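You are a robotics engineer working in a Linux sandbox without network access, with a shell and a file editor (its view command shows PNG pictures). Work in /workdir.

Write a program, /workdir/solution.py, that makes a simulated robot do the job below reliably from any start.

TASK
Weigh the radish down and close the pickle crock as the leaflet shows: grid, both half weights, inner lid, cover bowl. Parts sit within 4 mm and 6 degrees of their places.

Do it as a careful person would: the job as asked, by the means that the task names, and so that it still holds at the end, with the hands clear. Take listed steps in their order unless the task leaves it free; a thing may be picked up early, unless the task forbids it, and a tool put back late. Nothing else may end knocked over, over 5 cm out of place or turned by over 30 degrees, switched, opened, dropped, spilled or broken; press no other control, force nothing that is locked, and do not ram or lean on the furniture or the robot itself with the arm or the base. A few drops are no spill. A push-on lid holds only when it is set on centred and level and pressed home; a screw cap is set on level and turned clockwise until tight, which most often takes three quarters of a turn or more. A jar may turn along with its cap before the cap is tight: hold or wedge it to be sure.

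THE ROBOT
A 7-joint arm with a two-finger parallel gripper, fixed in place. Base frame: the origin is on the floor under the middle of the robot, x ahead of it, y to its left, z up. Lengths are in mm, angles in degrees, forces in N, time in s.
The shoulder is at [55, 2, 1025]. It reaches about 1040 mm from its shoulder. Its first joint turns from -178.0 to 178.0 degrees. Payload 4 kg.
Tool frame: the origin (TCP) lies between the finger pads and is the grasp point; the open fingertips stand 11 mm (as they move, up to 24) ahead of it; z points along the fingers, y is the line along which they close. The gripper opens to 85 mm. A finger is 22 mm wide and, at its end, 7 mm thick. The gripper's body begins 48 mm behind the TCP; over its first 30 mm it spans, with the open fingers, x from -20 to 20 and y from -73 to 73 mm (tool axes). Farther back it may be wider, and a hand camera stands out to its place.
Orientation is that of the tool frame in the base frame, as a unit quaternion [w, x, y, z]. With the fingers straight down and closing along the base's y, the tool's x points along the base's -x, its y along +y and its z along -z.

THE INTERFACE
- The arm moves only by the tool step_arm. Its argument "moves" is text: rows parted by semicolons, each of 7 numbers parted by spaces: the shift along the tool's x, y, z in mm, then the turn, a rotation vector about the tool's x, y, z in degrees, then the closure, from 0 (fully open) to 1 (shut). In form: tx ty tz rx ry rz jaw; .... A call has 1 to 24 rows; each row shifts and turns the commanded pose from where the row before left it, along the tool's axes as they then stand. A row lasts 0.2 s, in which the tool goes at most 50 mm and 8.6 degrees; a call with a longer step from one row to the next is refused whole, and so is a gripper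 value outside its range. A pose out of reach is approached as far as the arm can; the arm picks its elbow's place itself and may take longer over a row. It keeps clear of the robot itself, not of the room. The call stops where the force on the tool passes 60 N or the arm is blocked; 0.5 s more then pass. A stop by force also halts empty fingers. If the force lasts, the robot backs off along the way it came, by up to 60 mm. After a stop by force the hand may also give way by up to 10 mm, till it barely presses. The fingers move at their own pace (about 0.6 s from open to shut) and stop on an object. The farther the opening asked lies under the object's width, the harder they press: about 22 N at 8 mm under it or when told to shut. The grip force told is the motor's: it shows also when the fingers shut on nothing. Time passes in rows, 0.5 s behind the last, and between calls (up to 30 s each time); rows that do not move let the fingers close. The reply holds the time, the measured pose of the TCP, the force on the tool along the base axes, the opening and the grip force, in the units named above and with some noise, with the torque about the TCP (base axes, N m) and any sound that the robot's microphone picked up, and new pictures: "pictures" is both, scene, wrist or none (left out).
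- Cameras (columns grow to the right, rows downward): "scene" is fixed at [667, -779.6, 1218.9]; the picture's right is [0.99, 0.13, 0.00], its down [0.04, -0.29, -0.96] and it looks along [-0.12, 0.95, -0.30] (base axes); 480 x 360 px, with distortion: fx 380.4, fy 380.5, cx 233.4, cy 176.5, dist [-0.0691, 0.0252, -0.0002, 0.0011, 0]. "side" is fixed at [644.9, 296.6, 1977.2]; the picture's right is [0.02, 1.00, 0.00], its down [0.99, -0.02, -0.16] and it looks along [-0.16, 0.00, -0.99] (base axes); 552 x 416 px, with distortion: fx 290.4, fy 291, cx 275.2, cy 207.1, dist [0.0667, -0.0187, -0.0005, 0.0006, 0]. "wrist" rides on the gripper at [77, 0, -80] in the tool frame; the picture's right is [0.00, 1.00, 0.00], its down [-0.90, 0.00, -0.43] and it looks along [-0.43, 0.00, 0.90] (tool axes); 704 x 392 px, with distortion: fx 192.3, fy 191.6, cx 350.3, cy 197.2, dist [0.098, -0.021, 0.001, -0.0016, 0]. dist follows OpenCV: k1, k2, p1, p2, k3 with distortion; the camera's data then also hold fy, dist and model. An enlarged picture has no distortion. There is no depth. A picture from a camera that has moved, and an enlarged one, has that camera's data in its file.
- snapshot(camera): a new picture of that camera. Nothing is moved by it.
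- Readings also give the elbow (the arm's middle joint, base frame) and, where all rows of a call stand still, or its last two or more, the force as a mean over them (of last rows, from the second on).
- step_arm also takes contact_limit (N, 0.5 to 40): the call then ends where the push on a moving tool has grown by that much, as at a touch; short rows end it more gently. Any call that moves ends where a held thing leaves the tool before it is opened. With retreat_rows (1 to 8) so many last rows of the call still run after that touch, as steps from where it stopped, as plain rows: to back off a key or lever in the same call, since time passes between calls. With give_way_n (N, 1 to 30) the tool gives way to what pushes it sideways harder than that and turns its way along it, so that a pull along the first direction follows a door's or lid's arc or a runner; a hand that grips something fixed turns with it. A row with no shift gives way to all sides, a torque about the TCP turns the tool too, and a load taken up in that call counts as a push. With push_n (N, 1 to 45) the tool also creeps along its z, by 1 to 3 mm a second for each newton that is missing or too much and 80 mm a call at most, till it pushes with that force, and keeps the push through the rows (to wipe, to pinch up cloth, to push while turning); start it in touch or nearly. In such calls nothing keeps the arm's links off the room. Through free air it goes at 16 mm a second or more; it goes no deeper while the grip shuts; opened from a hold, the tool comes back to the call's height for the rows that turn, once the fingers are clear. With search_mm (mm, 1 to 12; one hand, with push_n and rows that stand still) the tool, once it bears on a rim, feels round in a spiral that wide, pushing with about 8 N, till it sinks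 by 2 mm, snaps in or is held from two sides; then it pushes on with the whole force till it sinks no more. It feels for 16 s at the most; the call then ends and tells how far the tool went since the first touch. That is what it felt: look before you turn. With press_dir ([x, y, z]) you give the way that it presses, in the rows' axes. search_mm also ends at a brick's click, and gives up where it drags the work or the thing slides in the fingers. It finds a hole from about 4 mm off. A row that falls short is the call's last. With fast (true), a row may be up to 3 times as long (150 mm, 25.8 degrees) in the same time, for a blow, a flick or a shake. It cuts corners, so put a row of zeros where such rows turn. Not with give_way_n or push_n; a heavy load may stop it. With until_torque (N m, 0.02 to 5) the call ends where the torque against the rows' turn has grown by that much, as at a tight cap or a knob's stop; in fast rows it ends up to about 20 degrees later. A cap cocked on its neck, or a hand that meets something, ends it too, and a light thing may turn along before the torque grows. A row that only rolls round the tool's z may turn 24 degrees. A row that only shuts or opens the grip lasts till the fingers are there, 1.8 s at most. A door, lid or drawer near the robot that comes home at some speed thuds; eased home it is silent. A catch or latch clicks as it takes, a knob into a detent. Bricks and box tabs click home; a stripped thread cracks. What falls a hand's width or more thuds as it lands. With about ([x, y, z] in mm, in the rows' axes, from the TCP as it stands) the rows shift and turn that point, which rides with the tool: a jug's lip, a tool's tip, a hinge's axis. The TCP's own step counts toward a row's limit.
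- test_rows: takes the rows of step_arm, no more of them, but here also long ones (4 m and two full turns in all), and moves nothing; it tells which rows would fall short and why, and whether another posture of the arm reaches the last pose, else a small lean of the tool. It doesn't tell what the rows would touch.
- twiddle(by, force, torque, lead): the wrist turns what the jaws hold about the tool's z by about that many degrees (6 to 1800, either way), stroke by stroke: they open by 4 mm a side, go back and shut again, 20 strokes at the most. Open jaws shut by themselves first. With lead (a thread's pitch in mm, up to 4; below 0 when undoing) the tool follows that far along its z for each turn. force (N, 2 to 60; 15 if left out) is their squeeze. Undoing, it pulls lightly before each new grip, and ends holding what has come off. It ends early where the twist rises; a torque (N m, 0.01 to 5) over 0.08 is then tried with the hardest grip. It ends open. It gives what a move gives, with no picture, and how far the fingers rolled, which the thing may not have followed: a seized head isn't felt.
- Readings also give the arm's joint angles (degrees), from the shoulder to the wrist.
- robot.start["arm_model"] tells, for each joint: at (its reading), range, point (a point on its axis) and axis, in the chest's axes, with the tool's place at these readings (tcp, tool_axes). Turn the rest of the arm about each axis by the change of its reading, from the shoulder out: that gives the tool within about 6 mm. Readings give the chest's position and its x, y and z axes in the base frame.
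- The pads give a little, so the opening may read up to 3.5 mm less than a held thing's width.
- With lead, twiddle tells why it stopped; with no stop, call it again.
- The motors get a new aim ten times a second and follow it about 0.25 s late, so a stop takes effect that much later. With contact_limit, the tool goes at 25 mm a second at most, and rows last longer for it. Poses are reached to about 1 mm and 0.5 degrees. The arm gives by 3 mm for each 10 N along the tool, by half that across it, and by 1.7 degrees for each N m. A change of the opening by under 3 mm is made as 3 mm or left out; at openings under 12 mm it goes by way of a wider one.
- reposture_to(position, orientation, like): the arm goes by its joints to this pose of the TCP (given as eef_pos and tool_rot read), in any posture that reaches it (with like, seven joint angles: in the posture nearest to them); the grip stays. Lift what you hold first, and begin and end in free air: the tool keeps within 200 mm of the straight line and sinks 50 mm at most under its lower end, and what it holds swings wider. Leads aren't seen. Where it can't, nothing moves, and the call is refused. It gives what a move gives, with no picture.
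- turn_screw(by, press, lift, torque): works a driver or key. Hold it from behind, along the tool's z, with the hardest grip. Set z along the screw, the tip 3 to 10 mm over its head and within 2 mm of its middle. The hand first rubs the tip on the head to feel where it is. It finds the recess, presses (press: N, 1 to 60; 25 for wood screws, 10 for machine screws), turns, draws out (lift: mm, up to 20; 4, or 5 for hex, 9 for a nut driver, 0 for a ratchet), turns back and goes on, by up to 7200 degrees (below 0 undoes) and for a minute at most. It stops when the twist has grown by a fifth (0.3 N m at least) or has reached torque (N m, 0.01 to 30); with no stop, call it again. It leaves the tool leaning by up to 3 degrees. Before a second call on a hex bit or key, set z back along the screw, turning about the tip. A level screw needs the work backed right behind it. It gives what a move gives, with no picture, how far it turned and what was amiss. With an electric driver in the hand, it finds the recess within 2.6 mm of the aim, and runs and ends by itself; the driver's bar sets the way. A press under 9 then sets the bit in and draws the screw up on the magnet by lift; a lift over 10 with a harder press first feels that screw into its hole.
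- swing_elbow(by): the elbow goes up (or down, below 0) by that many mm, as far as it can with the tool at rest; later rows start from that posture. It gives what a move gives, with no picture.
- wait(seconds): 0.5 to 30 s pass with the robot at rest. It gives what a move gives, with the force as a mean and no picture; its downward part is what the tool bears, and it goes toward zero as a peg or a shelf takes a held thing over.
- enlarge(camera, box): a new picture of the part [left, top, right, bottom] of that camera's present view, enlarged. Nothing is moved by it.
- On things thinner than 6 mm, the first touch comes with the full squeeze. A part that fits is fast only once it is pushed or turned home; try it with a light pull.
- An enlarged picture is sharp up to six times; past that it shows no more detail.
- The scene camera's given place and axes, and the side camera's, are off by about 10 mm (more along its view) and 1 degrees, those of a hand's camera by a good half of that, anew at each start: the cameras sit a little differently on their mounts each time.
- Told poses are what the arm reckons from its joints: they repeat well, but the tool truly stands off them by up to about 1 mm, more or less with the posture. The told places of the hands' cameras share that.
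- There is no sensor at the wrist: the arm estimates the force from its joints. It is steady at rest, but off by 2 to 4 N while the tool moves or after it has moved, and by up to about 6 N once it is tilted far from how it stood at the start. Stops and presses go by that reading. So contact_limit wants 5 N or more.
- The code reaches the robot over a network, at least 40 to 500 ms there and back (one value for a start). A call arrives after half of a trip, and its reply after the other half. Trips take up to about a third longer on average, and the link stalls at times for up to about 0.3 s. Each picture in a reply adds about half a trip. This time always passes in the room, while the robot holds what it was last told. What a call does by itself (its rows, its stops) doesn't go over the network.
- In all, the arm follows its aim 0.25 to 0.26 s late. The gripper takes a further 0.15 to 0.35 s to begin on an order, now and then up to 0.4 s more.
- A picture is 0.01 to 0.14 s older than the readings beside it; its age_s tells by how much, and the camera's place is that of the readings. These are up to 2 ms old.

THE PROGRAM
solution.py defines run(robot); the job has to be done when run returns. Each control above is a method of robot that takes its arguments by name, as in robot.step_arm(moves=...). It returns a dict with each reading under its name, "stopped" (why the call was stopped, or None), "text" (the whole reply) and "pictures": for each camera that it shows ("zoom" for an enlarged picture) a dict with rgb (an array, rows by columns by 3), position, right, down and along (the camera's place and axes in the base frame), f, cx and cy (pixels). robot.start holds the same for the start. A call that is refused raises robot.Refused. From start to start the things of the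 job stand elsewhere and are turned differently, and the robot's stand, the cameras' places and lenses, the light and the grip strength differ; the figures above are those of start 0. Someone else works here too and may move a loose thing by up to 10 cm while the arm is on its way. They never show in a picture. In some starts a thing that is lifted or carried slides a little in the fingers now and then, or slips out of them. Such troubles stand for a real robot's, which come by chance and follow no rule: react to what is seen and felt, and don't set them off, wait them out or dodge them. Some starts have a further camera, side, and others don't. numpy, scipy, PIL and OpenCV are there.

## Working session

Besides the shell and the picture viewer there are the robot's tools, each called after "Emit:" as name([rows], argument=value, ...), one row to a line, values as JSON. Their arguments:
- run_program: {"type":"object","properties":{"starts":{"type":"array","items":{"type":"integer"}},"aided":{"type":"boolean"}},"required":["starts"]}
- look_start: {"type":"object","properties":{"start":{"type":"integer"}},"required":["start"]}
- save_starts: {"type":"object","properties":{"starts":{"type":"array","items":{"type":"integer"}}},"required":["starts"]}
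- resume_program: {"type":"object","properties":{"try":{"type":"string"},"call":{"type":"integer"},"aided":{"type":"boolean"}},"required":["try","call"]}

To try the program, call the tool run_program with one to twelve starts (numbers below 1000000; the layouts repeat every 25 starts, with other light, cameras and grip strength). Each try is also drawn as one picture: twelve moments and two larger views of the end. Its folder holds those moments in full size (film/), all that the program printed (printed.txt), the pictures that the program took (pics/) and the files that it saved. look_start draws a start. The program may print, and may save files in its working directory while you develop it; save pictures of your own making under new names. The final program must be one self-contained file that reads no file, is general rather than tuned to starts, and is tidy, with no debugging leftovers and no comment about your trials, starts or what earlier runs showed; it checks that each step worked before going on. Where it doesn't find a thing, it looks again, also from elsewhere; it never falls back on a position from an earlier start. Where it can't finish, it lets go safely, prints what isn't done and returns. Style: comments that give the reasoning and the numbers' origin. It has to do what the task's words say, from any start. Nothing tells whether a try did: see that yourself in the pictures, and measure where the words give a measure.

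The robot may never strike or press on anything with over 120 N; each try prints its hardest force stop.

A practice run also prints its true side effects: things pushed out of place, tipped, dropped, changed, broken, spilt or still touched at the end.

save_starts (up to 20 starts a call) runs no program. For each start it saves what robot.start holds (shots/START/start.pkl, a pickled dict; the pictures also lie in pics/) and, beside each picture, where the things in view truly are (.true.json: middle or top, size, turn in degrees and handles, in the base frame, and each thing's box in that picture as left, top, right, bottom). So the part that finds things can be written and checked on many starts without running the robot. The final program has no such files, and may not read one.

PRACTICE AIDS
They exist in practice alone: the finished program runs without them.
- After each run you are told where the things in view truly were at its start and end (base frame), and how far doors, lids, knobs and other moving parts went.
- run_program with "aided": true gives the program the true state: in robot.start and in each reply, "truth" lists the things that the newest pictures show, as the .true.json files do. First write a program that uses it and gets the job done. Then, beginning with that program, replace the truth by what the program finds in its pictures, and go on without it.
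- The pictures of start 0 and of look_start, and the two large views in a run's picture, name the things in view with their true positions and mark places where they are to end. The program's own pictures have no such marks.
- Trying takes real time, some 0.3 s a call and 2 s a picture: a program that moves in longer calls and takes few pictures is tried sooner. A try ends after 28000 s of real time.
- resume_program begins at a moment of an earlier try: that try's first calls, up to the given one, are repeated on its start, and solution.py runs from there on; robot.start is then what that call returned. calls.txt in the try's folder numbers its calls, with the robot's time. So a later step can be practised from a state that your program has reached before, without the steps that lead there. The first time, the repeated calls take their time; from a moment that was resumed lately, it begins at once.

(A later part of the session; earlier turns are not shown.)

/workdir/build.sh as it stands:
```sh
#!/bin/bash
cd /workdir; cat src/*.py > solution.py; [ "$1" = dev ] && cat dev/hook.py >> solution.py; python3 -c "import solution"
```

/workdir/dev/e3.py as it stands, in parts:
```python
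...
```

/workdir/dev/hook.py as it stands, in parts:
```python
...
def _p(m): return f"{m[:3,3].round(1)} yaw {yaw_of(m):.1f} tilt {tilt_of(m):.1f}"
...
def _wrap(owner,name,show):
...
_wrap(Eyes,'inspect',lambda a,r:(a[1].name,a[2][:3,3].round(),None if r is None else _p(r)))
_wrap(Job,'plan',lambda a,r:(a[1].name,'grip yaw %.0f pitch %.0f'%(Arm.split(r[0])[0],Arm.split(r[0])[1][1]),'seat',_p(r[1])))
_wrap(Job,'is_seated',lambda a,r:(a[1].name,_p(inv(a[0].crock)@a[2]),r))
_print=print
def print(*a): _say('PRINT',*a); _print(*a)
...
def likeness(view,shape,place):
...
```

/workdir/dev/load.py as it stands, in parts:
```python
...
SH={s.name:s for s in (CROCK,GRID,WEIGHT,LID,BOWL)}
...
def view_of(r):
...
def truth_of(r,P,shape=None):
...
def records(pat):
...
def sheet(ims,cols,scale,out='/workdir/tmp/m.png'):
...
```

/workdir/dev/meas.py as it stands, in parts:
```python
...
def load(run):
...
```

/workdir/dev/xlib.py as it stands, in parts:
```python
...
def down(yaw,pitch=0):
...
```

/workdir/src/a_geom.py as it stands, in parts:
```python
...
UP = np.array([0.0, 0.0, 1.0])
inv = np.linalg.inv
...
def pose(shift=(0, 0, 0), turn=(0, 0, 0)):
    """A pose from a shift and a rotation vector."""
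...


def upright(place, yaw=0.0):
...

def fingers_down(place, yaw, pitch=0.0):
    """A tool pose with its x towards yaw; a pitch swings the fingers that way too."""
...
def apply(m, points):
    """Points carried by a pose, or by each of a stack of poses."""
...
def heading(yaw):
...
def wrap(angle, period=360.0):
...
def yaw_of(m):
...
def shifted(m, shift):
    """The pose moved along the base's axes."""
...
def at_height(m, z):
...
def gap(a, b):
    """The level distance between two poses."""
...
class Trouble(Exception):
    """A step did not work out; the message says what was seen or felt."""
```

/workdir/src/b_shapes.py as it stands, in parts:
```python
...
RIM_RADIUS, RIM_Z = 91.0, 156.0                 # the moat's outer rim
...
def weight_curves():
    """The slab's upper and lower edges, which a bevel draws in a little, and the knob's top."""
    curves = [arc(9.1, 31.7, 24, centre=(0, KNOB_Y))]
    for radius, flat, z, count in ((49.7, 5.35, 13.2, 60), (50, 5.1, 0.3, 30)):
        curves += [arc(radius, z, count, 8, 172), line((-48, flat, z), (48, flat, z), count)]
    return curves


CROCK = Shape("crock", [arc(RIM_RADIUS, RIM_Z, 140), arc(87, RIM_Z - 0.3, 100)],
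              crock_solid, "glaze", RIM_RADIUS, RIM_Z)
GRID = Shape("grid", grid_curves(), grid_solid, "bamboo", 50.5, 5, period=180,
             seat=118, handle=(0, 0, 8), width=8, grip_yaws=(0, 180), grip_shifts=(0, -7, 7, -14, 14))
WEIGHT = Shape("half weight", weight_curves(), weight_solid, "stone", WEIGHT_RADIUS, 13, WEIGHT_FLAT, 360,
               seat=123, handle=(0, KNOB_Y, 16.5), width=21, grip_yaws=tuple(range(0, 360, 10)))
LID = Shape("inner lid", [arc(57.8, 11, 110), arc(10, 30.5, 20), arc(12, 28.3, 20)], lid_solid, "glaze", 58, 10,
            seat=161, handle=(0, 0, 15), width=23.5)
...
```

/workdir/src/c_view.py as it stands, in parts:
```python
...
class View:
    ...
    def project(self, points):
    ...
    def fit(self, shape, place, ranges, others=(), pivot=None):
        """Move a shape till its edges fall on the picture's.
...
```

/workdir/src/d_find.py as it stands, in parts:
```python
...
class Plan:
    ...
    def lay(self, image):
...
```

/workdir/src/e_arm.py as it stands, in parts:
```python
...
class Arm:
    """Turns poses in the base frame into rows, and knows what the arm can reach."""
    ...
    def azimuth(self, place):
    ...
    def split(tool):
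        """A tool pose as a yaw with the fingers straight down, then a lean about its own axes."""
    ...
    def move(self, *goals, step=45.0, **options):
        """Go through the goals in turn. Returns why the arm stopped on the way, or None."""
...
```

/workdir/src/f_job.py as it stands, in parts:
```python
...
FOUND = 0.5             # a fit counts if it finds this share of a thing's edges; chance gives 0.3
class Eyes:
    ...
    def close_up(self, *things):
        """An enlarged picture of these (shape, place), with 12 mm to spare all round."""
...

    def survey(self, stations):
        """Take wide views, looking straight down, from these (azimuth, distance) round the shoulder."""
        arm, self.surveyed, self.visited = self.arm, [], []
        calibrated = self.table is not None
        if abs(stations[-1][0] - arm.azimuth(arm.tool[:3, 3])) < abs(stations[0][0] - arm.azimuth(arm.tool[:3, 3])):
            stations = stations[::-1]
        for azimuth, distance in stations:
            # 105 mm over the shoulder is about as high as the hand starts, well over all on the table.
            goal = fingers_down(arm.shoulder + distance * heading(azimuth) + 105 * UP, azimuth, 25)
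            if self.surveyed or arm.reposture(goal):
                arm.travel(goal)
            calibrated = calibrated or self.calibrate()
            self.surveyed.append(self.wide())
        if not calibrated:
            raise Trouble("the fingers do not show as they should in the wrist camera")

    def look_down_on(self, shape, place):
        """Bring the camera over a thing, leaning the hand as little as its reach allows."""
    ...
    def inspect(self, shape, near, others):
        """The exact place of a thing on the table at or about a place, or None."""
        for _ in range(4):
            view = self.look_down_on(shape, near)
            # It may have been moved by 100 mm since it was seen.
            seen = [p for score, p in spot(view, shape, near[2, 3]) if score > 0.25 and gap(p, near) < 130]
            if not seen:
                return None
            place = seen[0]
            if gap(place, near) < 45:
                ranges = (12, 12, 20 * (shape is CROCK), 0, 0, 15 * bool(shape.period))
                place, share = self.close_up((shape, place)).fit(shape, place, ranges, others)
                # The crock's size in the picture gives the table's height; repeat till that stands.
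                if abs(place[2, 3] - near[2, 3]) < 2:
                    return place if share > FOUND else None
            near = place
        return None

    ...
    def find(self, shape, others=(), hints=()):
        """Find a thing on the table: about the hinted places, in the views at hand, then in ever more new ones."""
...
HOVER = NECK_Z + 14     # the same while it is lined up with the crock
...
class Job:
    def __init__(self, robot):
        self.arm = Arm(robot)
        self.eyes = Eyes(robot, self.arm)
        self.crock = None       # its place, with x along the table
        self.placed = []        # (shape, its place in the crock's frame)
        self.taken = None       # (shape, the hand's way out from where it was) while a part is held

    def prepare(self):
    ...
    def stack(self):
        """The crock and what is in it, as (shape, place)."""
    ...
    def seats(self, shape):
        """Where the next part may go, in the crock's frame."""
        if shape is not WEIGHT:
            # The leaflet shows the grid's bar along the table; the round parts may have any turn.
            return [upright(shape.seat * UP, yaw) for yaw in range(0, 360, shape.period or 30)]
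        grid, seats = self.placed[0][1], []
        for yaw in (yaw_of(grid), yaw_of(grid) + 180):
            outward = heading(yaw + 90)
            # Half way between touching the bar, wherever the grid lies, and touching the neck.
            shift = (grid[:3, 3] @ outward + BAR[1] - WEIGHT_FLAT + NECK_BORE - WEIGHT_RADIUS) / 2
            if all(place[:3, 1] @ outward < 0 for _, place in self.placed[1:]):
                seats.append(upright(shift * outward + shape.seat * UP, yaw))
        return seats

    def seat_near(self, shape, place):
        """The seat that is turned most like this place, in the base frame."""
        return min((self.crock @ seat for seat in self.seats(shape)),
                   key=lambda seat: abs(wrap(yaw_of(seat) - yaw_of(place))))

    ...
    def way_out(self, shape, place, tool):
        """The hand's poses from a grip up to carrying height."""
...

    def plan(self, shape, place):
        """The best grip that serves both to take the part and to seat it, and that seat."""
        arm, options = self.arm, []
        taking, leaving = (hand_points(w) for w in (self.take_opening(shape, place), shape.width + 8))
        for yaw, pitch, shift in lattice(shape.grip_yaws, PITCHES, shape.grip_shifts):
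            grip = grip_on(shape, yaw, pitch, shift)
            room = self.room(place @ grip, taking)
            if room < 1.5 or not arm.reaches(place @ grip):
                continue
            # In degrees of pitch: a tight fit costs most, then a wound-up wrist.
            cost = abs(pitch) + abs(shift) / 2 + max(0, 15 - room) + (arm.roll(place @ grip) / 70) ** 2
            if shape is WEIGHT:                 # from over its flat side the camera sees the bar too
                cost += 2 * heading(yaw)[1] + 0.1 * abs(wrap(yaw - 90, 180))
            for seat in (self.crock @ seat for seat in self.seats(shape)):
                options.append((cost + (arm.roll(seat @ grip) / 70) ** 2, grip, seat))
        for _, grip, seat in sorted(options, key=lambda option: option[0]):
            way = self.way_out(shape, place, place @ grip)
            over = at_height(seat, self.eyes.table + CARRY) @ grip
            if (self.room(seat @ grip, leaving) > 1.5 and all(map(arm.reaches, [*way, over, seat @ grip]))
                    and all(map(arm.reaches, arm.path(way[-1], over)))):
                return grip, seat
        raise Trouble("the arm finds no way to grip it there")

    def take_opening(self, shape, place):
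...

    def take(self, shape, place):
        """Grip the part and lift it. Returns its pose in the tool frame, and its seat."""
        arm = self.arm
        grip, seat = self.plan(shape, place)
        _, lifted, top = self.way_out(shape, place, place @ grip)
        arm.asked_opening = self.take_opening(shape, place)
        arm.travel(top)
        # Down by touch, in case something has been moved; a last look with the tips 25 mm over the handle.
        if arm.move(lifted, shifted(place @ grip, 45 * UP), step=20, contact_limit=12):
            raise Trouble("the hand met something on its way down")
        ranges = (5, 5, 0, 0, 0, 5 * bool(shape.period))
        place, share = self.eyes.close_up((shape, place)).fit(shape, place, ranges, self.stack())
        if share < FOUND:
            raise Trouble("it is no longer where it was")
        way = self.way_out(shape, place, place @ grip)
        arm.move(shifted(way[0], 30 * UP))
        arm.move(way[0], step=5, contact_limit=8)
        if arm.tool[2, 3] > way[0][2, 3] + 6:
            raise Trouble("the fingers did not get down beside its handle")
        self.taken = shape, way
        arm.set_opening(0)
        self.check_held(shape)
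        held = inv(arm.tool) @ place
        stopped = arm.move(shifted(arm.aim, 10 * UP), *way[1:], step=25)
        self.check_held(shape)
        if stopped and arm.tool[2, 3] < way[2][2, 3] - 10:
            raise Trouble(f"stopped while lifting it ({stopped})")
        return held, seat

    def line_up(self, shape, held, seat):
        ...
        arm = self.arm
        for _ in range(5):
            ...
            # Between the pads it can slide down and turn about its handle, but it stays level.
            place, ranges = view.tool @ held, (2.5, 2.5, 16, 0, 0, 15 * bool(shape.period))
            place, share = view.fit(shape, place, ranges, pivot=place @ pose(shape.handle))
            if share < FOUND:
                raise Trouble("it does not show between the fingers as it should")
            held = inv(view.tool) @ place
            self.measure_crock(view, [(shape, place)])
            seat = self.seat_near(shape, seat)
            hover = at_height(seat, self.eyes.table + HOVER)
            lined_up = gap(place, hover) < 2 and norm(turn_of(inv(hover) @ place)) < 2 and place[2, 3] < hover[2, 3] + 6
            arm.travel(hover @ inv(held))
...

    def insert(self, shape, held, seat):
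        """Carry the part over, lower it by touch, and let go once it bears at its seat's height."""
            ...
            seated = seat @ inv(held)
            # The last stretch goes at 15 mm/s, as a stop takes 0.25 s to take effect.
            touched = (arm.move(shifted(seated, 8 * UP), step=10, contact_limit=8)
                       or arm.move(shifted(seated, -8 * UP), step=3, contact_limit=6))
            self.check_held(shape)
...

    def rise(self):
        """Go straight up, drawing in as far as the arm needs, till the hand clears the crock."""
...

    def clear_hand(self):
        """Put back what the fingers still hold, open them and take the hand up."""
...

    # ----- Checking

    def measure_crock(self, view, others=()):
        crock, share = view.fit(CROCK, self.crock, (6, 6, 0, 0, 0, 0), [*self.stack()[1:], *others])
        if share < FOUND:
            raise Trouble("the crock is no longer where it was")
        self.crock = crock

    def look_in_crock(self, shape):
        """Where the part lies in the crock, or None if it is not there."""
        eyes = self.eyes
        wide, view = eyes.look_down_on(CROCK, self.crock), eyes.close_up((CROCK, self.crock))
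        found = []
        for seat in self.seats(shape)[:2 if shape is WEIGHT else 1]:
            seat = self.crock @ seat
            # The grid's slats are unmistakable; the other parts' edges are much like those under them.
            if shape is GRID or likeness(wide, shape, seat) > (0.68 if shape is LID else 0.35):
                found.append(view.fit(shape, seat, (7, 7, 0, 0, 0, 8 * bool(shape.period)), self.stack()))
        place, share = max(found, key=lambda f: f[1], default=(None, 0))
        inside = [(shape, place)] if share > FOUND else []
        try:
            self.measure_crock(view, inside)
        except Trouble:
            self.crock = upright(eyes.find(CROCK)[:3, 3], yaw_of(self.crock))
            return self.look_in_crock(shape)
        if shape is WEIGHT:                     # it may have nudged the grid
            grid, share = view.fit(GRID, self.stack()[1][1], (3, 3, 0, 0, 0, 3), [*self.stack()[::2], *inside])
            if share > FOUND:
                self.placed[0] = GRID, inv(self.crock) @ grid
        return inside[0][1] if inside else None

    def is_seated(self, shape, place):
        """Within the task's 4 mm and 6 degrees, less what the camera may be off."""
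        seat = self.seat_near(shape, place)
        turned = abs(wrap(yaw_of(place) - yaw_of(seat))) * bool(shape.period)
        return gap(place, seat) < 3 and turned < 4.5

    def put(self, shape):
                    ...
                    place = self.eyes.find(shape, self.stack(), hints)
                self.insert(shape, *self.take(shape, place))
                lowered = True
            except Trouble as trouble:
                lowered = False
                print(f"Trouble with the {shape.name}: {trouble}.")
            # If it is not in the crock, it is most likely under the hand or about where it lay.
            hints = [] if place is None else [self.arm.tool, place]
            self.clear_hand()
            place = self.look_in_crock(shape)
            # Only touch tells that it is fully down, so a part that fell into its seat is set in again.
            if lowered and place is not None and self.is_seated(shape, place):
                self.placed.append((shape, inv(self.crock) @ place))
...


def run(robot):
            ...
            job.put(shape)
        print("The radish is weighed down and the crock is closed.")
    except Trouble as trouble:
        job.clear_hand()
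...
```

```bash
cd /workdir && python3 - <<'EOF'
p='src/f_job.py'; s=open(p).read()
def rep(a,b):
    global s
    assert s.count(a)==1,a; s=s.replace(a,b)
rep('''        self.taken = None       # (shape, the hand's way out from where it was) while a part is held
''','''        self.taken = None       # (shape, the hand's way up from where it can go back) while a part is held
        self.free_spot = None   # where the grid lay, so that there is room on the table
''')
rep('''        """Where the next part may go, in the crock's frame."""
        if shape is not WEIGHT:
            # The leaflet shows the grid's bar along the table; the round parts may have any turn.
            return [upright(shape.seat * UP, yaw) for yaw in range(0, 360, shape.period or 30)]''','''        """Where the next part may go."""
        if shape is not WEIGHT:
            # The leaflet shows the grid's bar along the table; the round parts may have any turn.
            return [self.crock @ upright(shape.seat * UP, yaw) for yaw in range(0, 360, shape.period or 30)]''')
rep("seats.append(upright(shift * outward + shape.seat * UP, yaw))","seats.append(self.crock @ upright(shift * outward + shape.seat * UP, yaw))")
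rep('''        """The seat that is turned most like this place, in the base frame."""
        return min((self.crock @ seat for seat in self.seats(shape)),
                   key=lambda seat: abs(wrap(yaw_of(seat) - yaw_of(place))))''','''        """The seat that is turned most like this place."""
        return min(self.seats(shape), key=lambda seat: abs(wrap(yaw_of(seat) - yaw_of(place))))''')
rep('''    def plan(self, shape, place):
        """The best grip that serves both to take the part and to seat it, and that seat."""''','''    def plan(self, shape, place, seats):
        """The best (grip, seat) that serves both to take the part and to set it down, or None."""''')
rep('''            for seat in (self.crock @ seat for seat in self.seats(shape)):
''','''            for seat in seats:
''')
rep('''        raise Trouble("the arm finds no way to grip it there")
''','''        return None
''')
rep('''    def take(self, shape, place):
        """Grip the part and lift it. Returns its pose in the tool frame, and its seat."""
        arm = self.arm
        grip, seat = self.plan(shape, place)
''','''    def take(self, shape, place, grip):
        """Grip the part and lift it. Returns its pose in the tool frame."""
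        arm = self.arm
''')
rep('''        ranges = (5, 5, 0, 0, 0, 5 * bool(shape.period))
''','''        ranges = (5, 5, 0.5, 0, 0, 5 * bool(shape.period))
''')
rep('''        held = inv(arm.tool) @ place
        stopped''','''        held = inv(arm.tool) @ place
        held[1, 3] -= apply(held, shape.handle)[1]          # the pads have centred the handle
        stopped''')
rep('''            raise Trouble(f"stopped while lifting it ({stopped})")
        return held, seat
''','''            raise Trouble(f"stopped while lifting it ({stopped})")
        return held
''')
rep('''            place, ranges = view.tool @ held, (2.5, 2.5, 16, 0, 0, 15 * bool(shape.period))
            place, share = view.fit(shape, place, ranges, pivot=place @ pose(shape.handle))
''','''            place, ranges = view.tool @ held, (2.5, 0.3, 16, 0, 0, 15 * bool(shape.period))
            pivot = upright(apply(place, shape.handle), arm.split(view.tool)[0])
            place, share = view.fit(shape, place, ranges, pivot=pivot)
''')
rep('''    def rise(self):''','''    def carry(self, shape, place):
        """Take the part to its seat, or else to where it can be had better. True if it was seated."""
        seats = self.seats(shape)
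        if shape is GRID and gap(place, self.crock) > RIM_RADIUS:
            self.free_spot = place[:3, 3]
        if plan := self.plan(shape, place, seats):
            self.insert(shape, self.take(shape, place, plan[0]), plan[1])
            return True
        # No grip that reaches it here fits into the crock too, so it is put down turned and taken anew.
        spots = [upright(self.free_spot, yaw) for yaw in range(0, 360, 45)]
        plan = self.plan(shape, place, [spot for spot in spots if self.plan(shape, spot, seats)])
        if not plan:
            raise Trouble("the arm finds no way to grip it there")
        grip, spot = plan
        self.take(shape, place, grip)
        self.taken = shape, self.way_out(shape, spot, spot @ grip)
        return False

    def rise(self):''')
a=s.index("    def measure_crock("); b=s.index("    def is_seated(")
s=s[:a]+'''    def measure_crock(self, view, others=()):
        """Bring the crock's place up to date. False if it is not about where it was."""
        crock, share = view.fit(CROCK, self.crock, (6, 6, 0, 0, 0, 0), [*self.stack()[1:], *others])
        if share > FOUND:
            self.crock = crock
        return share > FOUND

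    def look_in_crock(self, shape):
        """Where the part lies in the crock, or None if it is not there."""
        eyes = self.eyes
        wide, view = eyes.look_down_on(CROCK, self.crock), eyes.close_up((CROCK, self.crock))
        if not self.measure_crock(view):
            self.crock = upright(eyes.find(CROCK, hints=[self.crock])[:3, 3], yaw_of(self.crock))
            wide, view = eyes.look_down_on(CROCK, self.crock), eyes.close_up((CROCK, self.crock))
        seats, ranges = self.seats(shape), (7, 7, 2, 0, 0, 8 * bool(shape.period))
        if shape is GRID:
            # It may have fallen in with any turn. The radish strips can mimic over half of its edges.
            guesses, least = [seats[0] @ pose(turn=yaw * UP) for yaw in range(0, 180, 15)], 0.63
        else:
            # The other parts' edges are much like those under them, so their colour has to agree too.
            seats = seats if shape is WEIGHT else seats[:1]
            guesses = [s for s in seats if likeness(wide, shape, s) > (0.68 if shape is LID else 0.35)]
            least = FOUND
        fits = (view.fit(shape, guess, ranges, self.stack()) for guess in guesses)
        place = next((place for place, share in fits if share > least), None)
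        if shape is WEIGHT and place is not None:           # it may have nudged the grid
            others = [*self.stack()[::2], (shape, place)]
            grid, share = view.fit(GRID, self.stack()[1][1], (3, 3, 0, 0, 0, 3), others)
            if share > FOUND:
                self.placed[0] = GRID, inv(self.crock) @ grid
        return place

'''+s[b:]
rep('''            self.measure_crock(view, [(shape, place)])
''','''            if not self.measure_crock(view, [(shape, place)]):
                raise Trouble("the crock is no longer where it was")
''')
rep('''                self.insert(shape, *self.take(shape, place))
                lowered = True
''','''                lowered = self.carry(shape, place)
''')
rep('''            # If it is not in the crock, it is most likely under the hand or about where it lay.
            hints = [] if place is None else [self.arm.tool, place]
            self.clear_hand()
''','''            self.clear_hand()
            # If it is not in the crock, it is most likely under the hand or about where it lay.
            hints = [] if place is None else [self.arm.tool, place]
''')
rep('''        print("The radish is weighed down and the crock is closed.")
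    except Trouble as trouble:''','''        job.withdraw()
        print("The radish is weighed down and the crock is closed.")
    except (Trouble, robot.Refused) as trouble:''')
rep('''    # ----- Checking
''','''    def withdraw(self):
        """Take the hand well away from the closed crock."""
        self.arm.move(self.eyes.station(self.arm.azimuth(self.crock[:3, 3]), 350))

    # ----- Checking
''')
rep('''            # 105 mm over the shoulder is about as high as the hand starts, well over all on the table.
            goal = fingers_down(arm.shoulder + distance * heading(azimuth) + 105 * UP, azimuth, 25)
''','''            goal = self.station(azimuth, distance)
''')
rep('''    def survey(self, stations):
        """Take wide views, looking straight down, from these (azimuth, distance) round the shoulder."""''','''    def station(self, azimuth, distance):
        """A pose round the shoulder in which the camera, set 25 degrees askew, looks straight down."""
        # 105 mm over the shoulder is about as high as the hand starts, well over all on the table.
        return fingers_down(self.arm.shoulder + distance * heading(azimuth) + 105 * UP, azimuth, 25)

    def survey(self, stations):
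        """Take wide views from these (azimuth, distance), beginning at the nearer end."""''')
open(p,'w').write(s)
p='dev/hook.py'; s=open(p).read()
rep("_wrap(Job,'plan',lambda a,r:(a[1].name,'grip","_wrap(Job,'plan',lambda a,r:(a[1].name,None) if r is None else (a[1].name,'grip")
open(p,'w').write(s)
EOF
./build.sh dev
```

```text
(no output)
```

Emit:
run_program(starts=[2022])

```text
start 2022: the program ran to its end; ended at 347 s after 173 calls; force stops 0; side effects: none; picture: runs/020_start2022/film.png
truly, at the start (base frame, mm): bamboo grid middle [124.0, 439.0, 754.0], turned -70.0 degrees; half weight middle [211.0, 548.0, 756.0], turned -157.0 degrees; half weight middle [23.0, 744.0, 756.0], turned -146.0 degrees; inner lid middle [456.0, 239.0, 755.0], turned -43.0 degrees; cover bowl middle [584.0, 28.0, 784.0], turned 119.0 degrees
truly, at the end (base frame, mm): bamboo grid middle [375.0, 446.0, 872.0], turned -46.0 degrees; half weight middle [355.0, 427.0, 879.0], turned 134.0 degrees; half weight middle [395.0, 465.0, 879.0], turned -46.0 degrees; inner lid middle [375.0, 446.0, 916.0], turned -29.0 degrees; cover bowl middle [375.0, 446.0, 916.0], turned 162.0 degrees; pickle crock middle [375.0, 446.0, 824.0], turned -45.0 degrees
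Trouble with the half weight: the fingers read 0 mm, so they do not hold its handle.
Trouble with the half weight: it is no longer where it was.
The half weight stopped 43 mm over its seat.
The half weight stopped 44 mm over its seat.
The half weight stopped 45 mm over its seat.
The radish is weighed down and the crock is closed.
```

```bash
cd /workdir && grep -n "stopped 4" runs/020_start2022/dev.txt; L=$(grep -n "stopped 4" runs/020_start2022/dev.txt | head -1 | cut -d: -f1); sed -n "$((L-22)),$((L+48))p" runs/020_start2022/dev.txt | cut -c1-190 | sed -E 's/J \[[^]]*\]//'
```

```text
117:PRINT The half weight stopped 43 mm over its seat.
127:PRINT The half weight stopped 44 mm over its seat.
137:PRINT The half weight stopped 45 mm over its seat.
   t 190.0 17 to [ 346.7  406.5 1040. ] got [346.5, 406.2, 1039.4] F [-0.7, 0.7, -0.9] w 40.8   
  fit28 crock [374.5 446.  740. ] yaw 134.5 tilt 0.0 share 1.00 240 moved [ 0.  -0.3  0. ] [0. 0. 0.] 0.1s 
likeness half weight 0.00
   t 194.4 11 to [  28.1  622.  1040. ] got [28.0, 622.2, 1039.6] F [0.9, -0.8, -0.3] w 40.8   
  fit30 half weight [ 54.7 716.8 740. ] yaw -131.5 tilt 0.0 share 0.85 182 moved [-0.5  0.5  0. ] [0.  0.  3.5] 0.3s 
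inspect ('half weight', array([ 24., 695., 740.]), '[ 54.7 716.8 740. ] yaw -131.5 tilt 0.0')
plan ('half weight', 'grip yaw -100 pitch 3', 'seat', '[375.4 446.8 863. ] yaw -45.9 tilt 0.0')
   t 198.9 7 to [ 72.6 670.3 984.1] got [72.5, 670.2, 984.5] F [-0.9, -1.0, -1.8] w 40.8   
   t 206.3 13 to [ 73.2 700.3 826.1] got [72.5, 701.2, 825.7] F [-0.2, -0.7, 1.7] w 40.8  12 
  fit31 half weight [ 54.8 717.2 740.1] yaw -131.8 tilt 0.0 share 0.98 172 moved [-0.4 -0.1  0. ] [ 0.   0.  -0.3] 0.2s 
   t 208.1 1 to [ 73.2 700.5 811.1] got [72.6, 700.6, 810.7] F [0.0, -0.3, -0.7] w 40.8   
   t 210.6 8 to [ 73.2 700.5 781.1] got [73.0, 700.5, 780.3] F [-0.1, -0.9, 0.4] w 40.8  8 
   t 212.6 2 to [ 73.2 700.5 780.9] got [72.5, 700.9, 780.9] F [1.1, -0.8, -1.1] w 20.4   
   t 216.3 14 to [ 72.7 670.5 984.1] got [72.7, 670.0, 985.0] F [-0.7, 0.8, -2.2] w 20.4   
   t 219.7 13 to [392.7 463.5 983.9] got [392.5, 463.3, 983.9] F [-1.3, 1.0, -2.4] w 20.4   
  fit32 half weight [375.4 446.8 943.6] yaw -45.8 tilt 0.3 share 0.76 147 moved [0.9 0.2 0.4] [ 0. -0. -0.] 0.2s 
  fit33 crock [375.4 446.5 740. ] yaw 134.5 tilt 0.0 share 1.00 156 moved [-0.2 -0.9  0. ] [0. 0. 0.] 0.1s 
   t 221.6 1 to [394.2 464.7 962.4] got [393.8, 465.5, 962.5] F [0.0, -0.3, -2.3] w 20.4   
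  fit34 half weight [376.8 448.4 922.6] yaw -45.8 tilt 0.2 share 0.72 147 moved [0.2 0.1 0.4] [-0. -0. -0.] 0.2s 
  fit35 crock [375.6 446.  740. ] yaw 134.5 tilt 0.0 share 0.98 193 moved [-0.5  0.2  0. ] [0. 0. 0.] 0.2s 
   t 223.5 1 to [394.6 464.4 962. ] got [395.5, 464.6, 962.3] F [0.3, 0.0, -2.6] w 20.4   
   t 225.4 8 to [394.6 464.4 911. ] got [393.6, 463.9, 946.3] F [-0.7, -0.6, -1.7] w 20.4  8 stopped in row 4: the force on the tool changed by as much as was 
PRINT The half weight stopped 43 mm over its seat.
   t 226.5 1 to [393.6 463.9 983.1] got [394.5, 464.2, 984.1] F [1.4, 0.4, -2.4] w 20.4   
   t 227.5 1 to [394.6 464.4 983. ] got [395.3, 464.2, 983.7] F [0.9, 0.0, -1.7] w 20.4   
  fit36 half weight [378.2 447.7 943.7] yaw -45.8 tilt 0.2 share 0.74 147 moved [-0.2  0.  -0.4] [-0. -0.  0.] 0.2s 
  fit37 crock [375.3 446.3 740. ] yaw 134.5 tilt 0.0 share 1.00 157 moved [ 0.4 -0.   0. ] [0. 0. 0.] 0.2s 
   t 229.4 1 to [394.1 464.6 962.4] got [394.3, 465.6, 964.2] F [0.8, -0.2, -2.7] w 20.4   
  fit38 half weight [377.4 448.2 923.9] yaw -45.8 tilt 0.2 share 0.73 147 moved [0.2 0.  0.4] [ 0.  0. -0.] 0.1s 
  fit39 crock [375.5 446.1 740. ] yaw 134.5 tilt 0.0 share 0.96 192 moved [-0.2  0.   0. ] [0. 0. 0.] 0.1s 
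   t 231.2 1 to [394.5 464.6 962. ] got [395.8, 464.2, 961.9] F [0.3, 0.3, -2.5] w 20.4   
   t 233.2 8 to [394.5 464.6 911. ] got [394.6, 464.1, 947.4] F [-2.4, -1.3, 0.7] w 20.4  8 stopped in row 4: the force on the tool changed by as much as was a
PRINT The half weight stopped 44 mm over its seat.
   t 234.3 1 to [394.6 464.1 982.9] got [394.7, 464.3, 981.8] F [0.4, 0.2, -1.6] w 20.4   
   t 235.3 1 to [394.5 464.6 983. ] got [394.6, 465.2, 983.2] F [-0.2, 0.0, -2.5] w 20.4   
  fit40 half weight [377.7 448.9 942.6] yaw -45.8 tilt 0.3 share 0.73 147 moved [-0.2  0.1 -0.4] [-0. -0.  0.] 0.2s 
  fit41 crock [375.6 446.5 740. ] yaw 134.5 tilt 0.0 share 1.00 156 moved [ 0.2 -0.3  0. ] [0. 0. 0.] 0.1s 
   t 237.3 1 to [394.3 464.8 962.4] got [394.9, 464.9, 962.4] F [-0.2, -0.4, -1.0] w 20.4   
  fit42 half weight [377.7 448.1 922.3] yaw -45.8 tilt 0.3 share 0.75 147 moved [ 0.2 -0.   0.5] [ 0.  0. -0.] 0.1s 
  fit43 crock [375.4 446.2 740. ] yaw 134.5 tilt 0.0 share 0.99 193 moved [-0.1  0.3  0. ] [0. 0. 0.] 0.1s 
   t 239.1 1 to [394.4 464.6 961.9] got [394.7, 465.0, 962.3] F [-0.2, -0.4, -1.0] w 20.4   
   t 241.2 8 to [394.4 464.6 910.9] got [395.5, 464.7, 948.2] F [-1.0, 0.4, -0.5] w 20.4  8 stopped in row 4: the force on the tool changed by as much as was a
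PRINT The half weight stopped 45 mm over its seat.
   t 242.2 1 to [395.5 464.7 983. ] got [393.8, 464.7, 982.4] F [0.6, 0.6, -1.8] w 20.4   
   t 243.2 1 to [394.4 464.6 982.9] got [393.9, 465.7, 983.6] F [0.9, -0.8, -1.5] w 20.4   
  fit44 half weight [378.9 450.2 941.7] yaw -45.6 tilt 0.2 share 0.84 145 moved [-2.4 -0.2 -1.6] [-0.  -0.   0.2] 0.1s 
  fit45 crock [375.4 446.2 740. ] yaw 134.5 tilt 0.0 share 0.99 158 moved [-0.  0.  0.] [0. 0. 0.] 0.1s 
   t 245.0 1 to [392.6 463.1 963.5] got [392.0, 463.4, 964.0] F [0.5, 1.0, -1.8] w 20.4   
  fit46 half weight [376.3 447.9 923. ] yaw -46.1 tilt 0.2 share 0.86 145 moved [ 0.3 -0.1  0.6] [ 0. -0.  0.] 0.1s 
  fit47 crock [375.4 446.3 740. ] yaw 134.5 tilt 0.0 share 0.97 191 moved [ 0.1 -0.   0. ] [0. 0. 0.] 0.1s 
   t 246.7 1 to [392.8 463.2 962.9] got [392.7, 463.7, 963.0] F [0.1, 0.2, -2.9] w 20.4   
   t 249.8 8 to [392.8 463.2 911.9] got [392.3, 463.2, 911.7] F [0.0, 0.5, -0.4] w 20.4  8 
   t 252.1 8 to [392.8 463.2 895.9] got [392.7, 463.9, 903.8] F [0.3, 0.4, -1.4] w 20.4  6 stopped in row 7: the force on the tool changed by as much as was as
   t 253.7 2 to [392.7 463.9 903.8] got [392.8, 463.0, 903.6] F [0.1, 1.0, -1.0] w 29.2   
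   t 256.2 8 to [ 392.7  463.6 1040. ] got [392.1, 464.0, 1040.3] F [-1.6, -0.7, -1.7] w 29.2   
   t 261.4 22 to [ 347.7  407.1 1040. ] got [348.2, 406.8, 1040.2] F [-0.1, 0.9, -1.6] w 29.2   
  fit48 crock [374.5 446.3 740. ] yaw 134.5 tilt 0.0 share 1.00 240 moved [0.6 0.6 0. ] [0. 0. 0.] 0.1s 
likeness half weight 0.85
  fit50 half weight [375.2 446.9 858.2] yaw -45.6 tilt 0.0 share 0.92 144 moved [ 0.1 -0.3 -4.8] [0.  0.  0.2] 0.1s 
  fit51 grid [374.1 446.  856.8] yaw 134.3 tilt 0.0 share 0.91 64 moved [0.4 0.9 0. ] [0.  0.  0.2] 0.2s 
is_seated ('half weight', '[ -0.1  -0.9 118.2] yaw 179.9 tilt 0.0', True)
   t 265.4 7 to [ 415.2  218.1 1040. ] got [415.9, 217.7, 1040.9] F [0.2, -1.1, -1.2] w 29.2   
  fit52 inner lid [454.8 239.5 740. ] yaw 0.0 tilt 0.0 share 0.91 150 moved [-0.6 -5.7  0. ] [0. 0. 0.] 0.1s 
inspect ('inner lid', array([456., 243., 740.]), '[454.8 239.5 740. ] yaw 0.0 tilt 0.0')
plan ('inner lid', 'grip yaw 30 pitch 0', 'seat', '[374.5 446.3 901. ] yaw 14.5 tilt 0.0')
   t 268.6 2 to [454.8 239.5 982.1] got [455.2, 239.7, 982.3] F [-0.5, 0.1, -1.3] w 44.0   
   t 275.8 13 to [454.8 239.5 824.1] got [454.9, 239.4, 824.1] F [1.0, 0.2, 0.8] w 44.0  12 
  fit53 inner lid [455.6 239.8 740.1] yaw 0.0 tilt 0.0 share 0.95 133 moved [0.7 0.3 0. ] [0. 0. 0.] 0.1s 
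   t 277.4 1 to [455.6 239.8 809.2] got [455.1, 239.2, 808.8] F [0.2, -0.7, -1.1] w 44.0   
   t 279.9 8 to [455.6 239.8 779.2] got [455.7, 239.8, 779.2] F [0.8, -0.7, -0.6] w 44.0  8 
   t 281.7 2 to [455.6 239.8 779.2] got [455.6, 239.9, 779.5] F [0.3, -0.2, -1.3] w 23.6   
```

```bash
cd /workdir && python3 dev/e3.py 2 1.1 020_start2022:40,44,50,31
```

```text
(no output)
```

View /workdir/tmp/m.png

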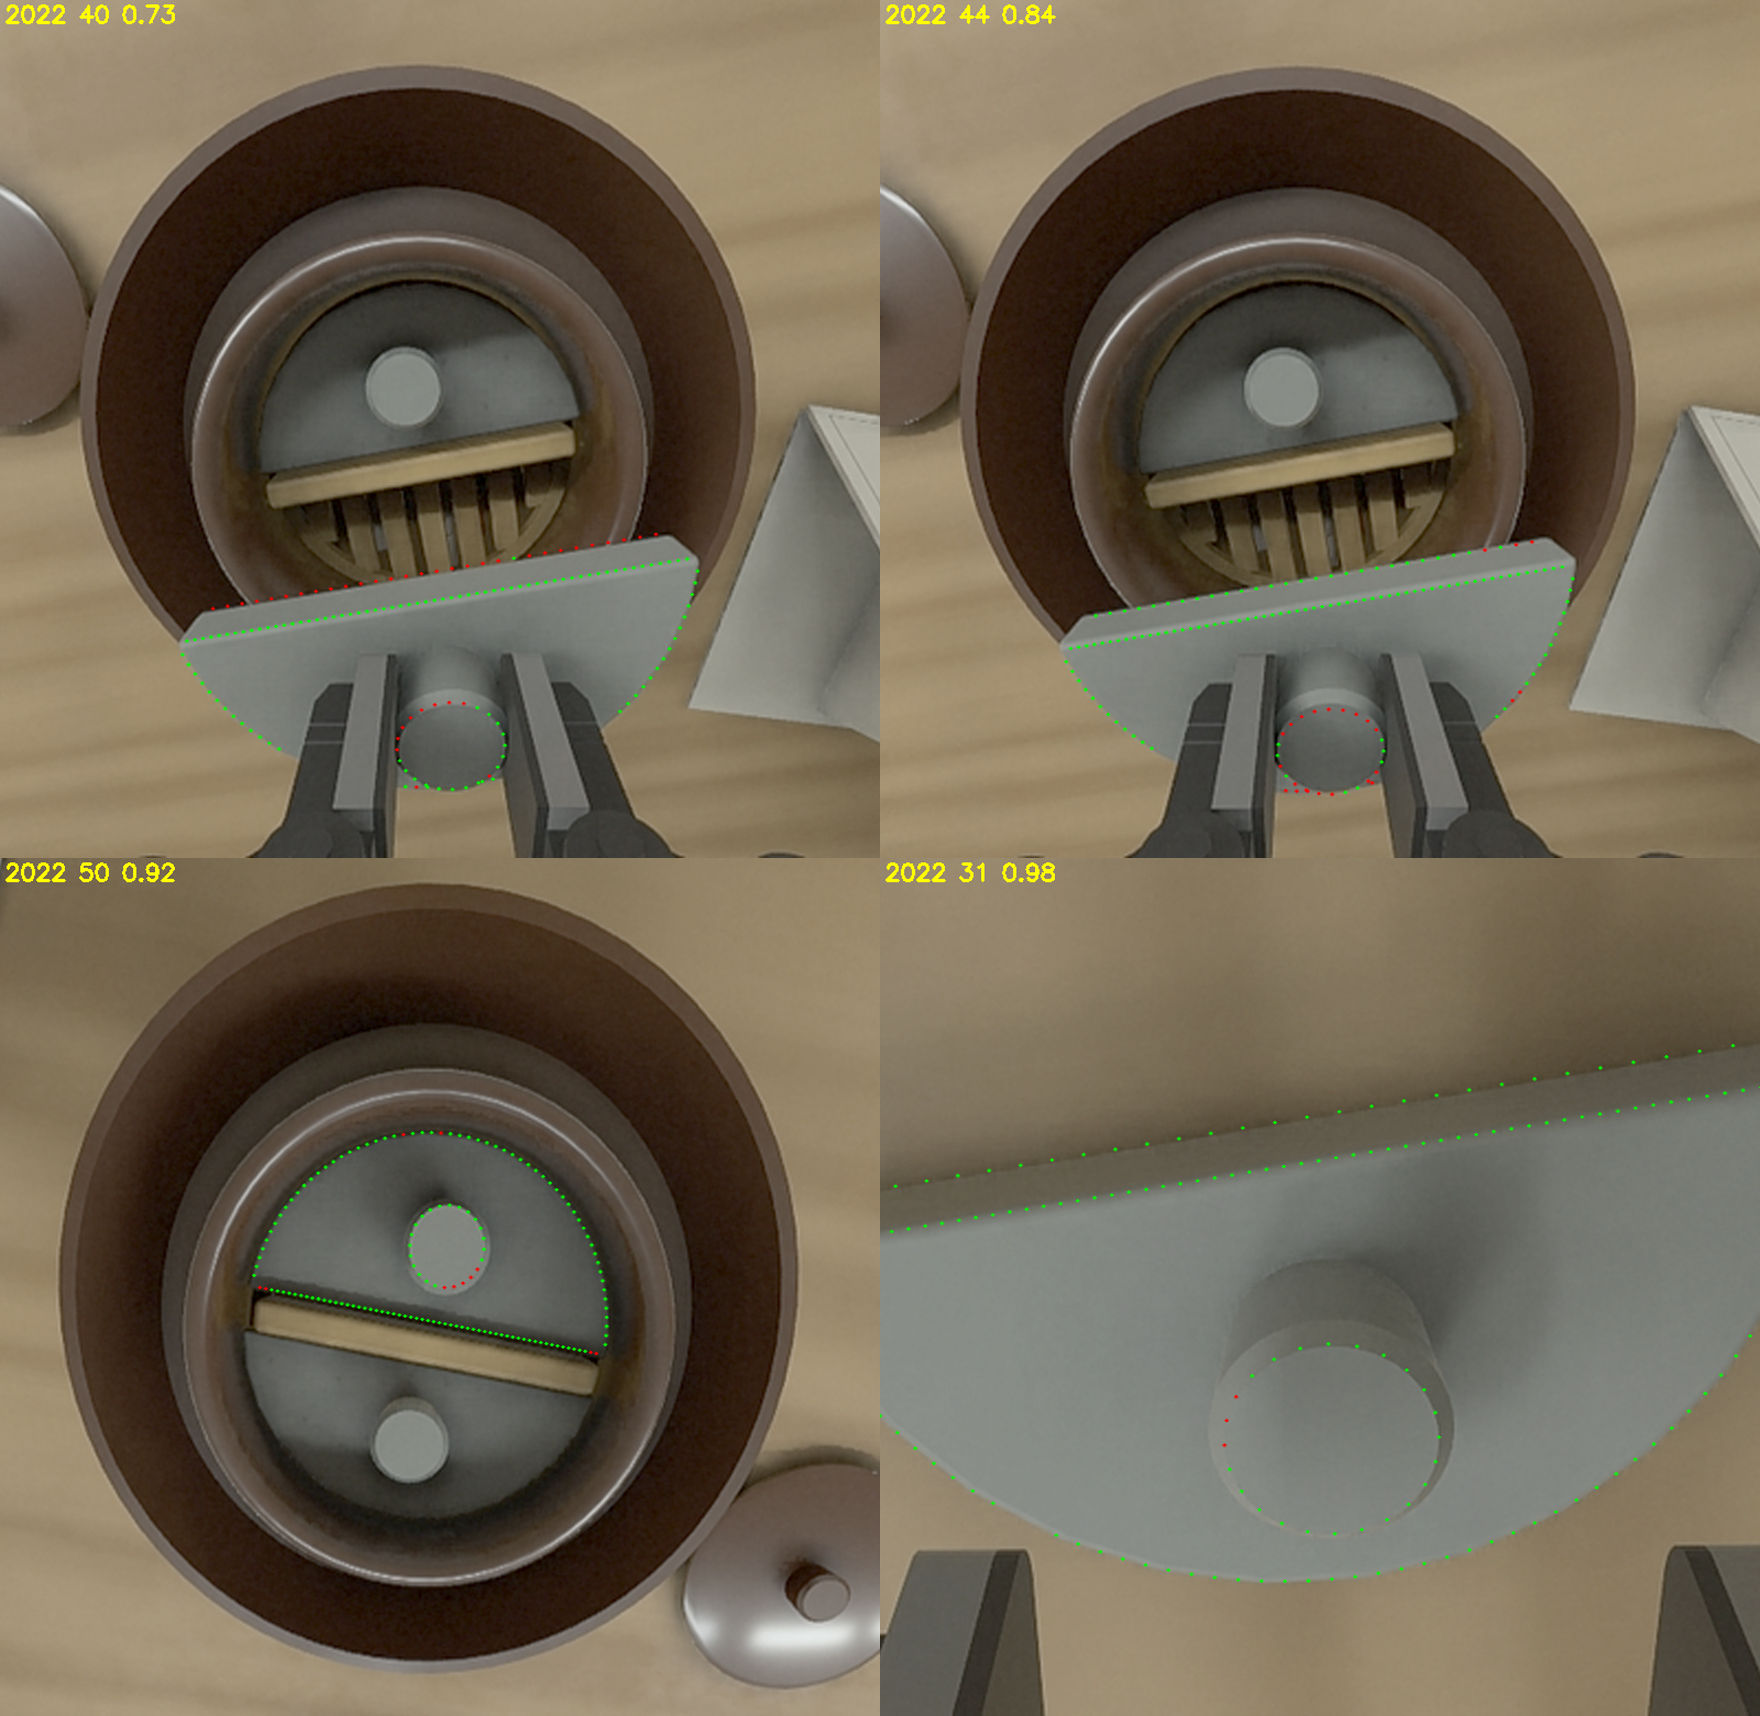

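```bash
cd /workdir && cat > dev/e10.py <<'EOF'
exec(open('/workdir/dev/load.py').read())
# truth of held parts in the level tool frame, against the grip
prev=None
for r in records('01[5-7]*'):
    if r.get('kind') or r['pivot'] is None or r['shape']=='fingers' or not r.get('truth'): continue
    sh=SH[r['shape']]; t=truth_of(r,r['place'])
    if t is None: continue
    yaw,lean=Arm.split(r['tool']); e=-t[0]@upright((0,0,0),yaw)[:3,:3]
    if abs(e[2])>2.5 or t[2]>1: print(r['id'][4:],sh.name,'pitch %.0f'%lean[1],'true-guess',e.round(1),'dyaw %.0f'%t[1],'tilt',t[2])
EOF
python3 dev/e10.py | head -50
```

```text
start2002/5 grid pitch 0 true-guess [-0.6 -0.9 -5. ] dyaw 0 tilt 1
start2009/5 grid pitch 0 true-guess [  1.6   0.9 -10.5] dyaw -0 tilt 2
start2004/9 grid pitch -0 true-guess [-1.3  0.3 -6.4] dyaw 0 tilt 0
start2004/19 half weight pitch -4 true-guess [-0.6  0.   0.1] dyaw -0 tilt 4
start2002/21 half weight pitch -4 true-guess [-0.1  0.5  1.1] dyaw -0 tilt 4
start2006/19 half weight pitch -3 true-guess [-0.4 -0.8 -0.8] dyaw -2 tilt 2
start2006/30 half weight pitch -5 true-guess [ 0.2 -0.   0.5] dyaw -0 tilt 5
start2006/47 cover bowl pitch 15 true-guess [ 0.5 -1.5 -3. ] dyaw 0 tilt 1
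start2007/7 grid pitch 6 true-guess [ 0.4 -0.4 -5.7] dyaw 0 tilt 0
start2007/15 half weight pitch -15 true-guess [-0.1 -1.1  1.7] dyaw 0 tilt 6
start2007/26 half weight pitch -8 true-guess [ 0.1  0.5 -0. ] dyaw -2 tilt 6
start2007/30 half weight pitch -8 true-guess [-0.1  0.2  0.1] dyaw -1 tilt 5
start2007/41 half weight pitch -8 true-guess [0.8 0.5 0.1] dyaw -1 tilt 5
start2007/43 half weight pitch -8 true-guess [ 0.1  0.  -0.2] dyaw -1 tilt 6
start2007/47 half weight pitch -7 true-guess [0.9 0.  0.4] dyaw -1 tilt 5
start2007/55 inner lid pitch -0 true-guess [-0.3 -0.3  2.5] dyaw 0 tilt 0
start2007/68 cover bowl pitch 0 true-guess [-0.8 -0.6 -7. ] dyaw -0 tilt 0
start2009/5 grid pitch -0 true-guess [ 0.8 -0.  -3.5] dyaw 0 tilt 0
start2009/15 half weight pitch -4 true-guess [-0.2 -1.2  0.2] dyaw -0 tilt 4
start2009/26 half weight pitch -4 true-guess [0.8 1.6 0.9] dyaw -0 tilt 4
start2010/15 half weight pitch -11 true-guess [-0.5 -1.1 -0.6] dyaw 2 tilt 5
start2011/15 half weight pitch -4 true-guess [ 0.2 -0.4  0.1] dyaw 0 tilt 4
start2012/26 half weight pitch -5 true-guess [ 0.3 -0.6  0. ] dyaw 0 tilt 5
start2013/15 half weight pitch -5 true-guess [ 0.4 -0.3  0.2] dyaw 1 tilt 5
```

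```bash
cd /workdir && cat > dev/e11.py <<'EOF'
# mean brightness profiles across the weight's flat edges, in hand (camera over the flat side)
exec(open('/workdir/dev/load.py').read())
R=[r for r in records('0[12][09]*') if r['shape']=='half weight' and not r.get('kind') and r['pivot'] is not None]
ims=[]
for r in R[::5]:
    v=view_of(r); P=r['result']; eye=apply(inv(P),v.eye[:3,3])
    if eye[1]>0: continue
    c=v.project(apply(P,[[-25,5,7]]))[0]; k=v.project(apply(P,[[0,24,25]]))[0]; c=(c*.6+k*.4).astype(int)
    im=(255*(v.rgb[...,::-1]/255.)**.6).astype(np.uint8)
    im=cv2.getRectSubPix(im,(150,130),(float(c[0]),float(c[1]))); ims.append(cv2.resize(im,None,fx=3,fy=3,interpolation=cv2.INTER_CUBIC))
sheet(ims[:12],4,1)
EOF
python3 dev/e11.py
```

```text
(no output)
```

View /workdir/tmp/m.png

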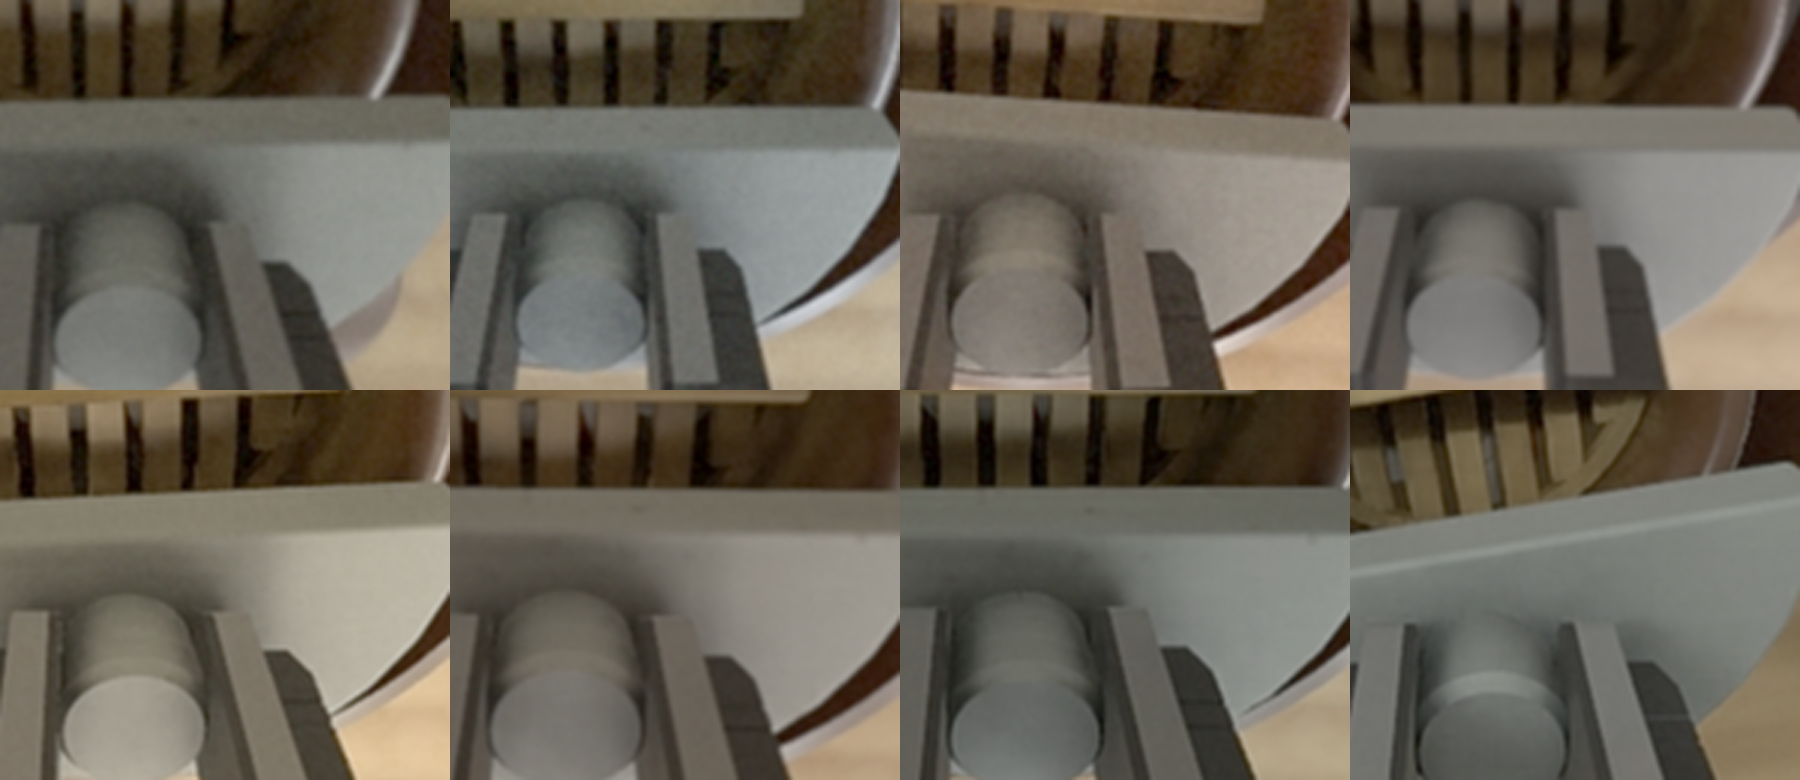

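```bash
cd /workdir && python3 - <<'EOF'
p='src/f_job.py'; s=open(p).read()
def rep(a,b):
    global s
    assert s.count(a)==1,a; s=s.replace(a,b)
rep("ranges = (5, 5, 0.5, 0, 0, 5 * bool(shape.period))","ranges = (5, 5, 0, 0, 0, 5 * bool(shape.period))")
rep('''            place, ranges = view.tool @ held, (2.5, 0.3, 16, 0, 0, 15 * bool(shape.period))
''','''            # A weight's bevels blur its place along the pads by 2 mm, so there the grip tells better.
            place, ranges = view.tool @ held, (2.5 * (shape is not WEIGHT), 0, 16, 0, 0, 15 * bool(shape.period))
''')
rep('''            hover = at_height(seat, self.eyes.table + HOVER)
''','''            # A weight passes the neck's lip 4 mm towards the bar, where it has room to spare.
            hover = at_height(seat @ pose((0, -4 * (shape is WEIGHT), 0)), self.eyes.table + HOVER)
''')
rep('''            # The last stretch goes at 15 mm/s, as a stop takes 0.25 s to take effect.
            touched = (arm.move(shifted(seated, 8 * UP), step=10, contact_limit=8)
''','''            way = [shifted(seated, 8 * UP)]
            if shape is WEIGHT:                 # it steps out just over the bar, which stands 23 mm high
                way[:0] = at_height(arm.aim, seated[2, 3] + 34), shifted(seated, 29 * UP)
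            # The last stretch goes at 15 mm/s, as a stop takes 0.25 s to take effect.
            touched = (arm.move(*way, step=10, contact_limit=8)
''')
rep('''        place = next((place for place, share in fits if share > least), None)
''','''        place = next((at_height(place, seats[0][2, 3]) for place, share in fits if share > least), None)
''')
open(p,'w').write(s)
p='src/b_shapes.py'; s=open(p).read()
rep("(50, 5.1, 0.3, 30)","(50, 5.1, 0.9, 30)")
open(p,'w').write(s)
p='dev/hook.py'; s=open(p).read()
rep("_wrap(Job,'is_seated',lambda a,r:(a[1].name,_p(inv(a[0].crock)@a[2]),r))","_wrap(Job,'is_seated',lambda a,r:(a[1].name,_p(inv(a[0].crock)@a[2]),'off seat',_p(inv(a[0].seat_near(a[1],a[2]))@a[2]),r))")
open(p,'w').write(s)
EOF
./build.sh dev
```

```text
(no output)
```

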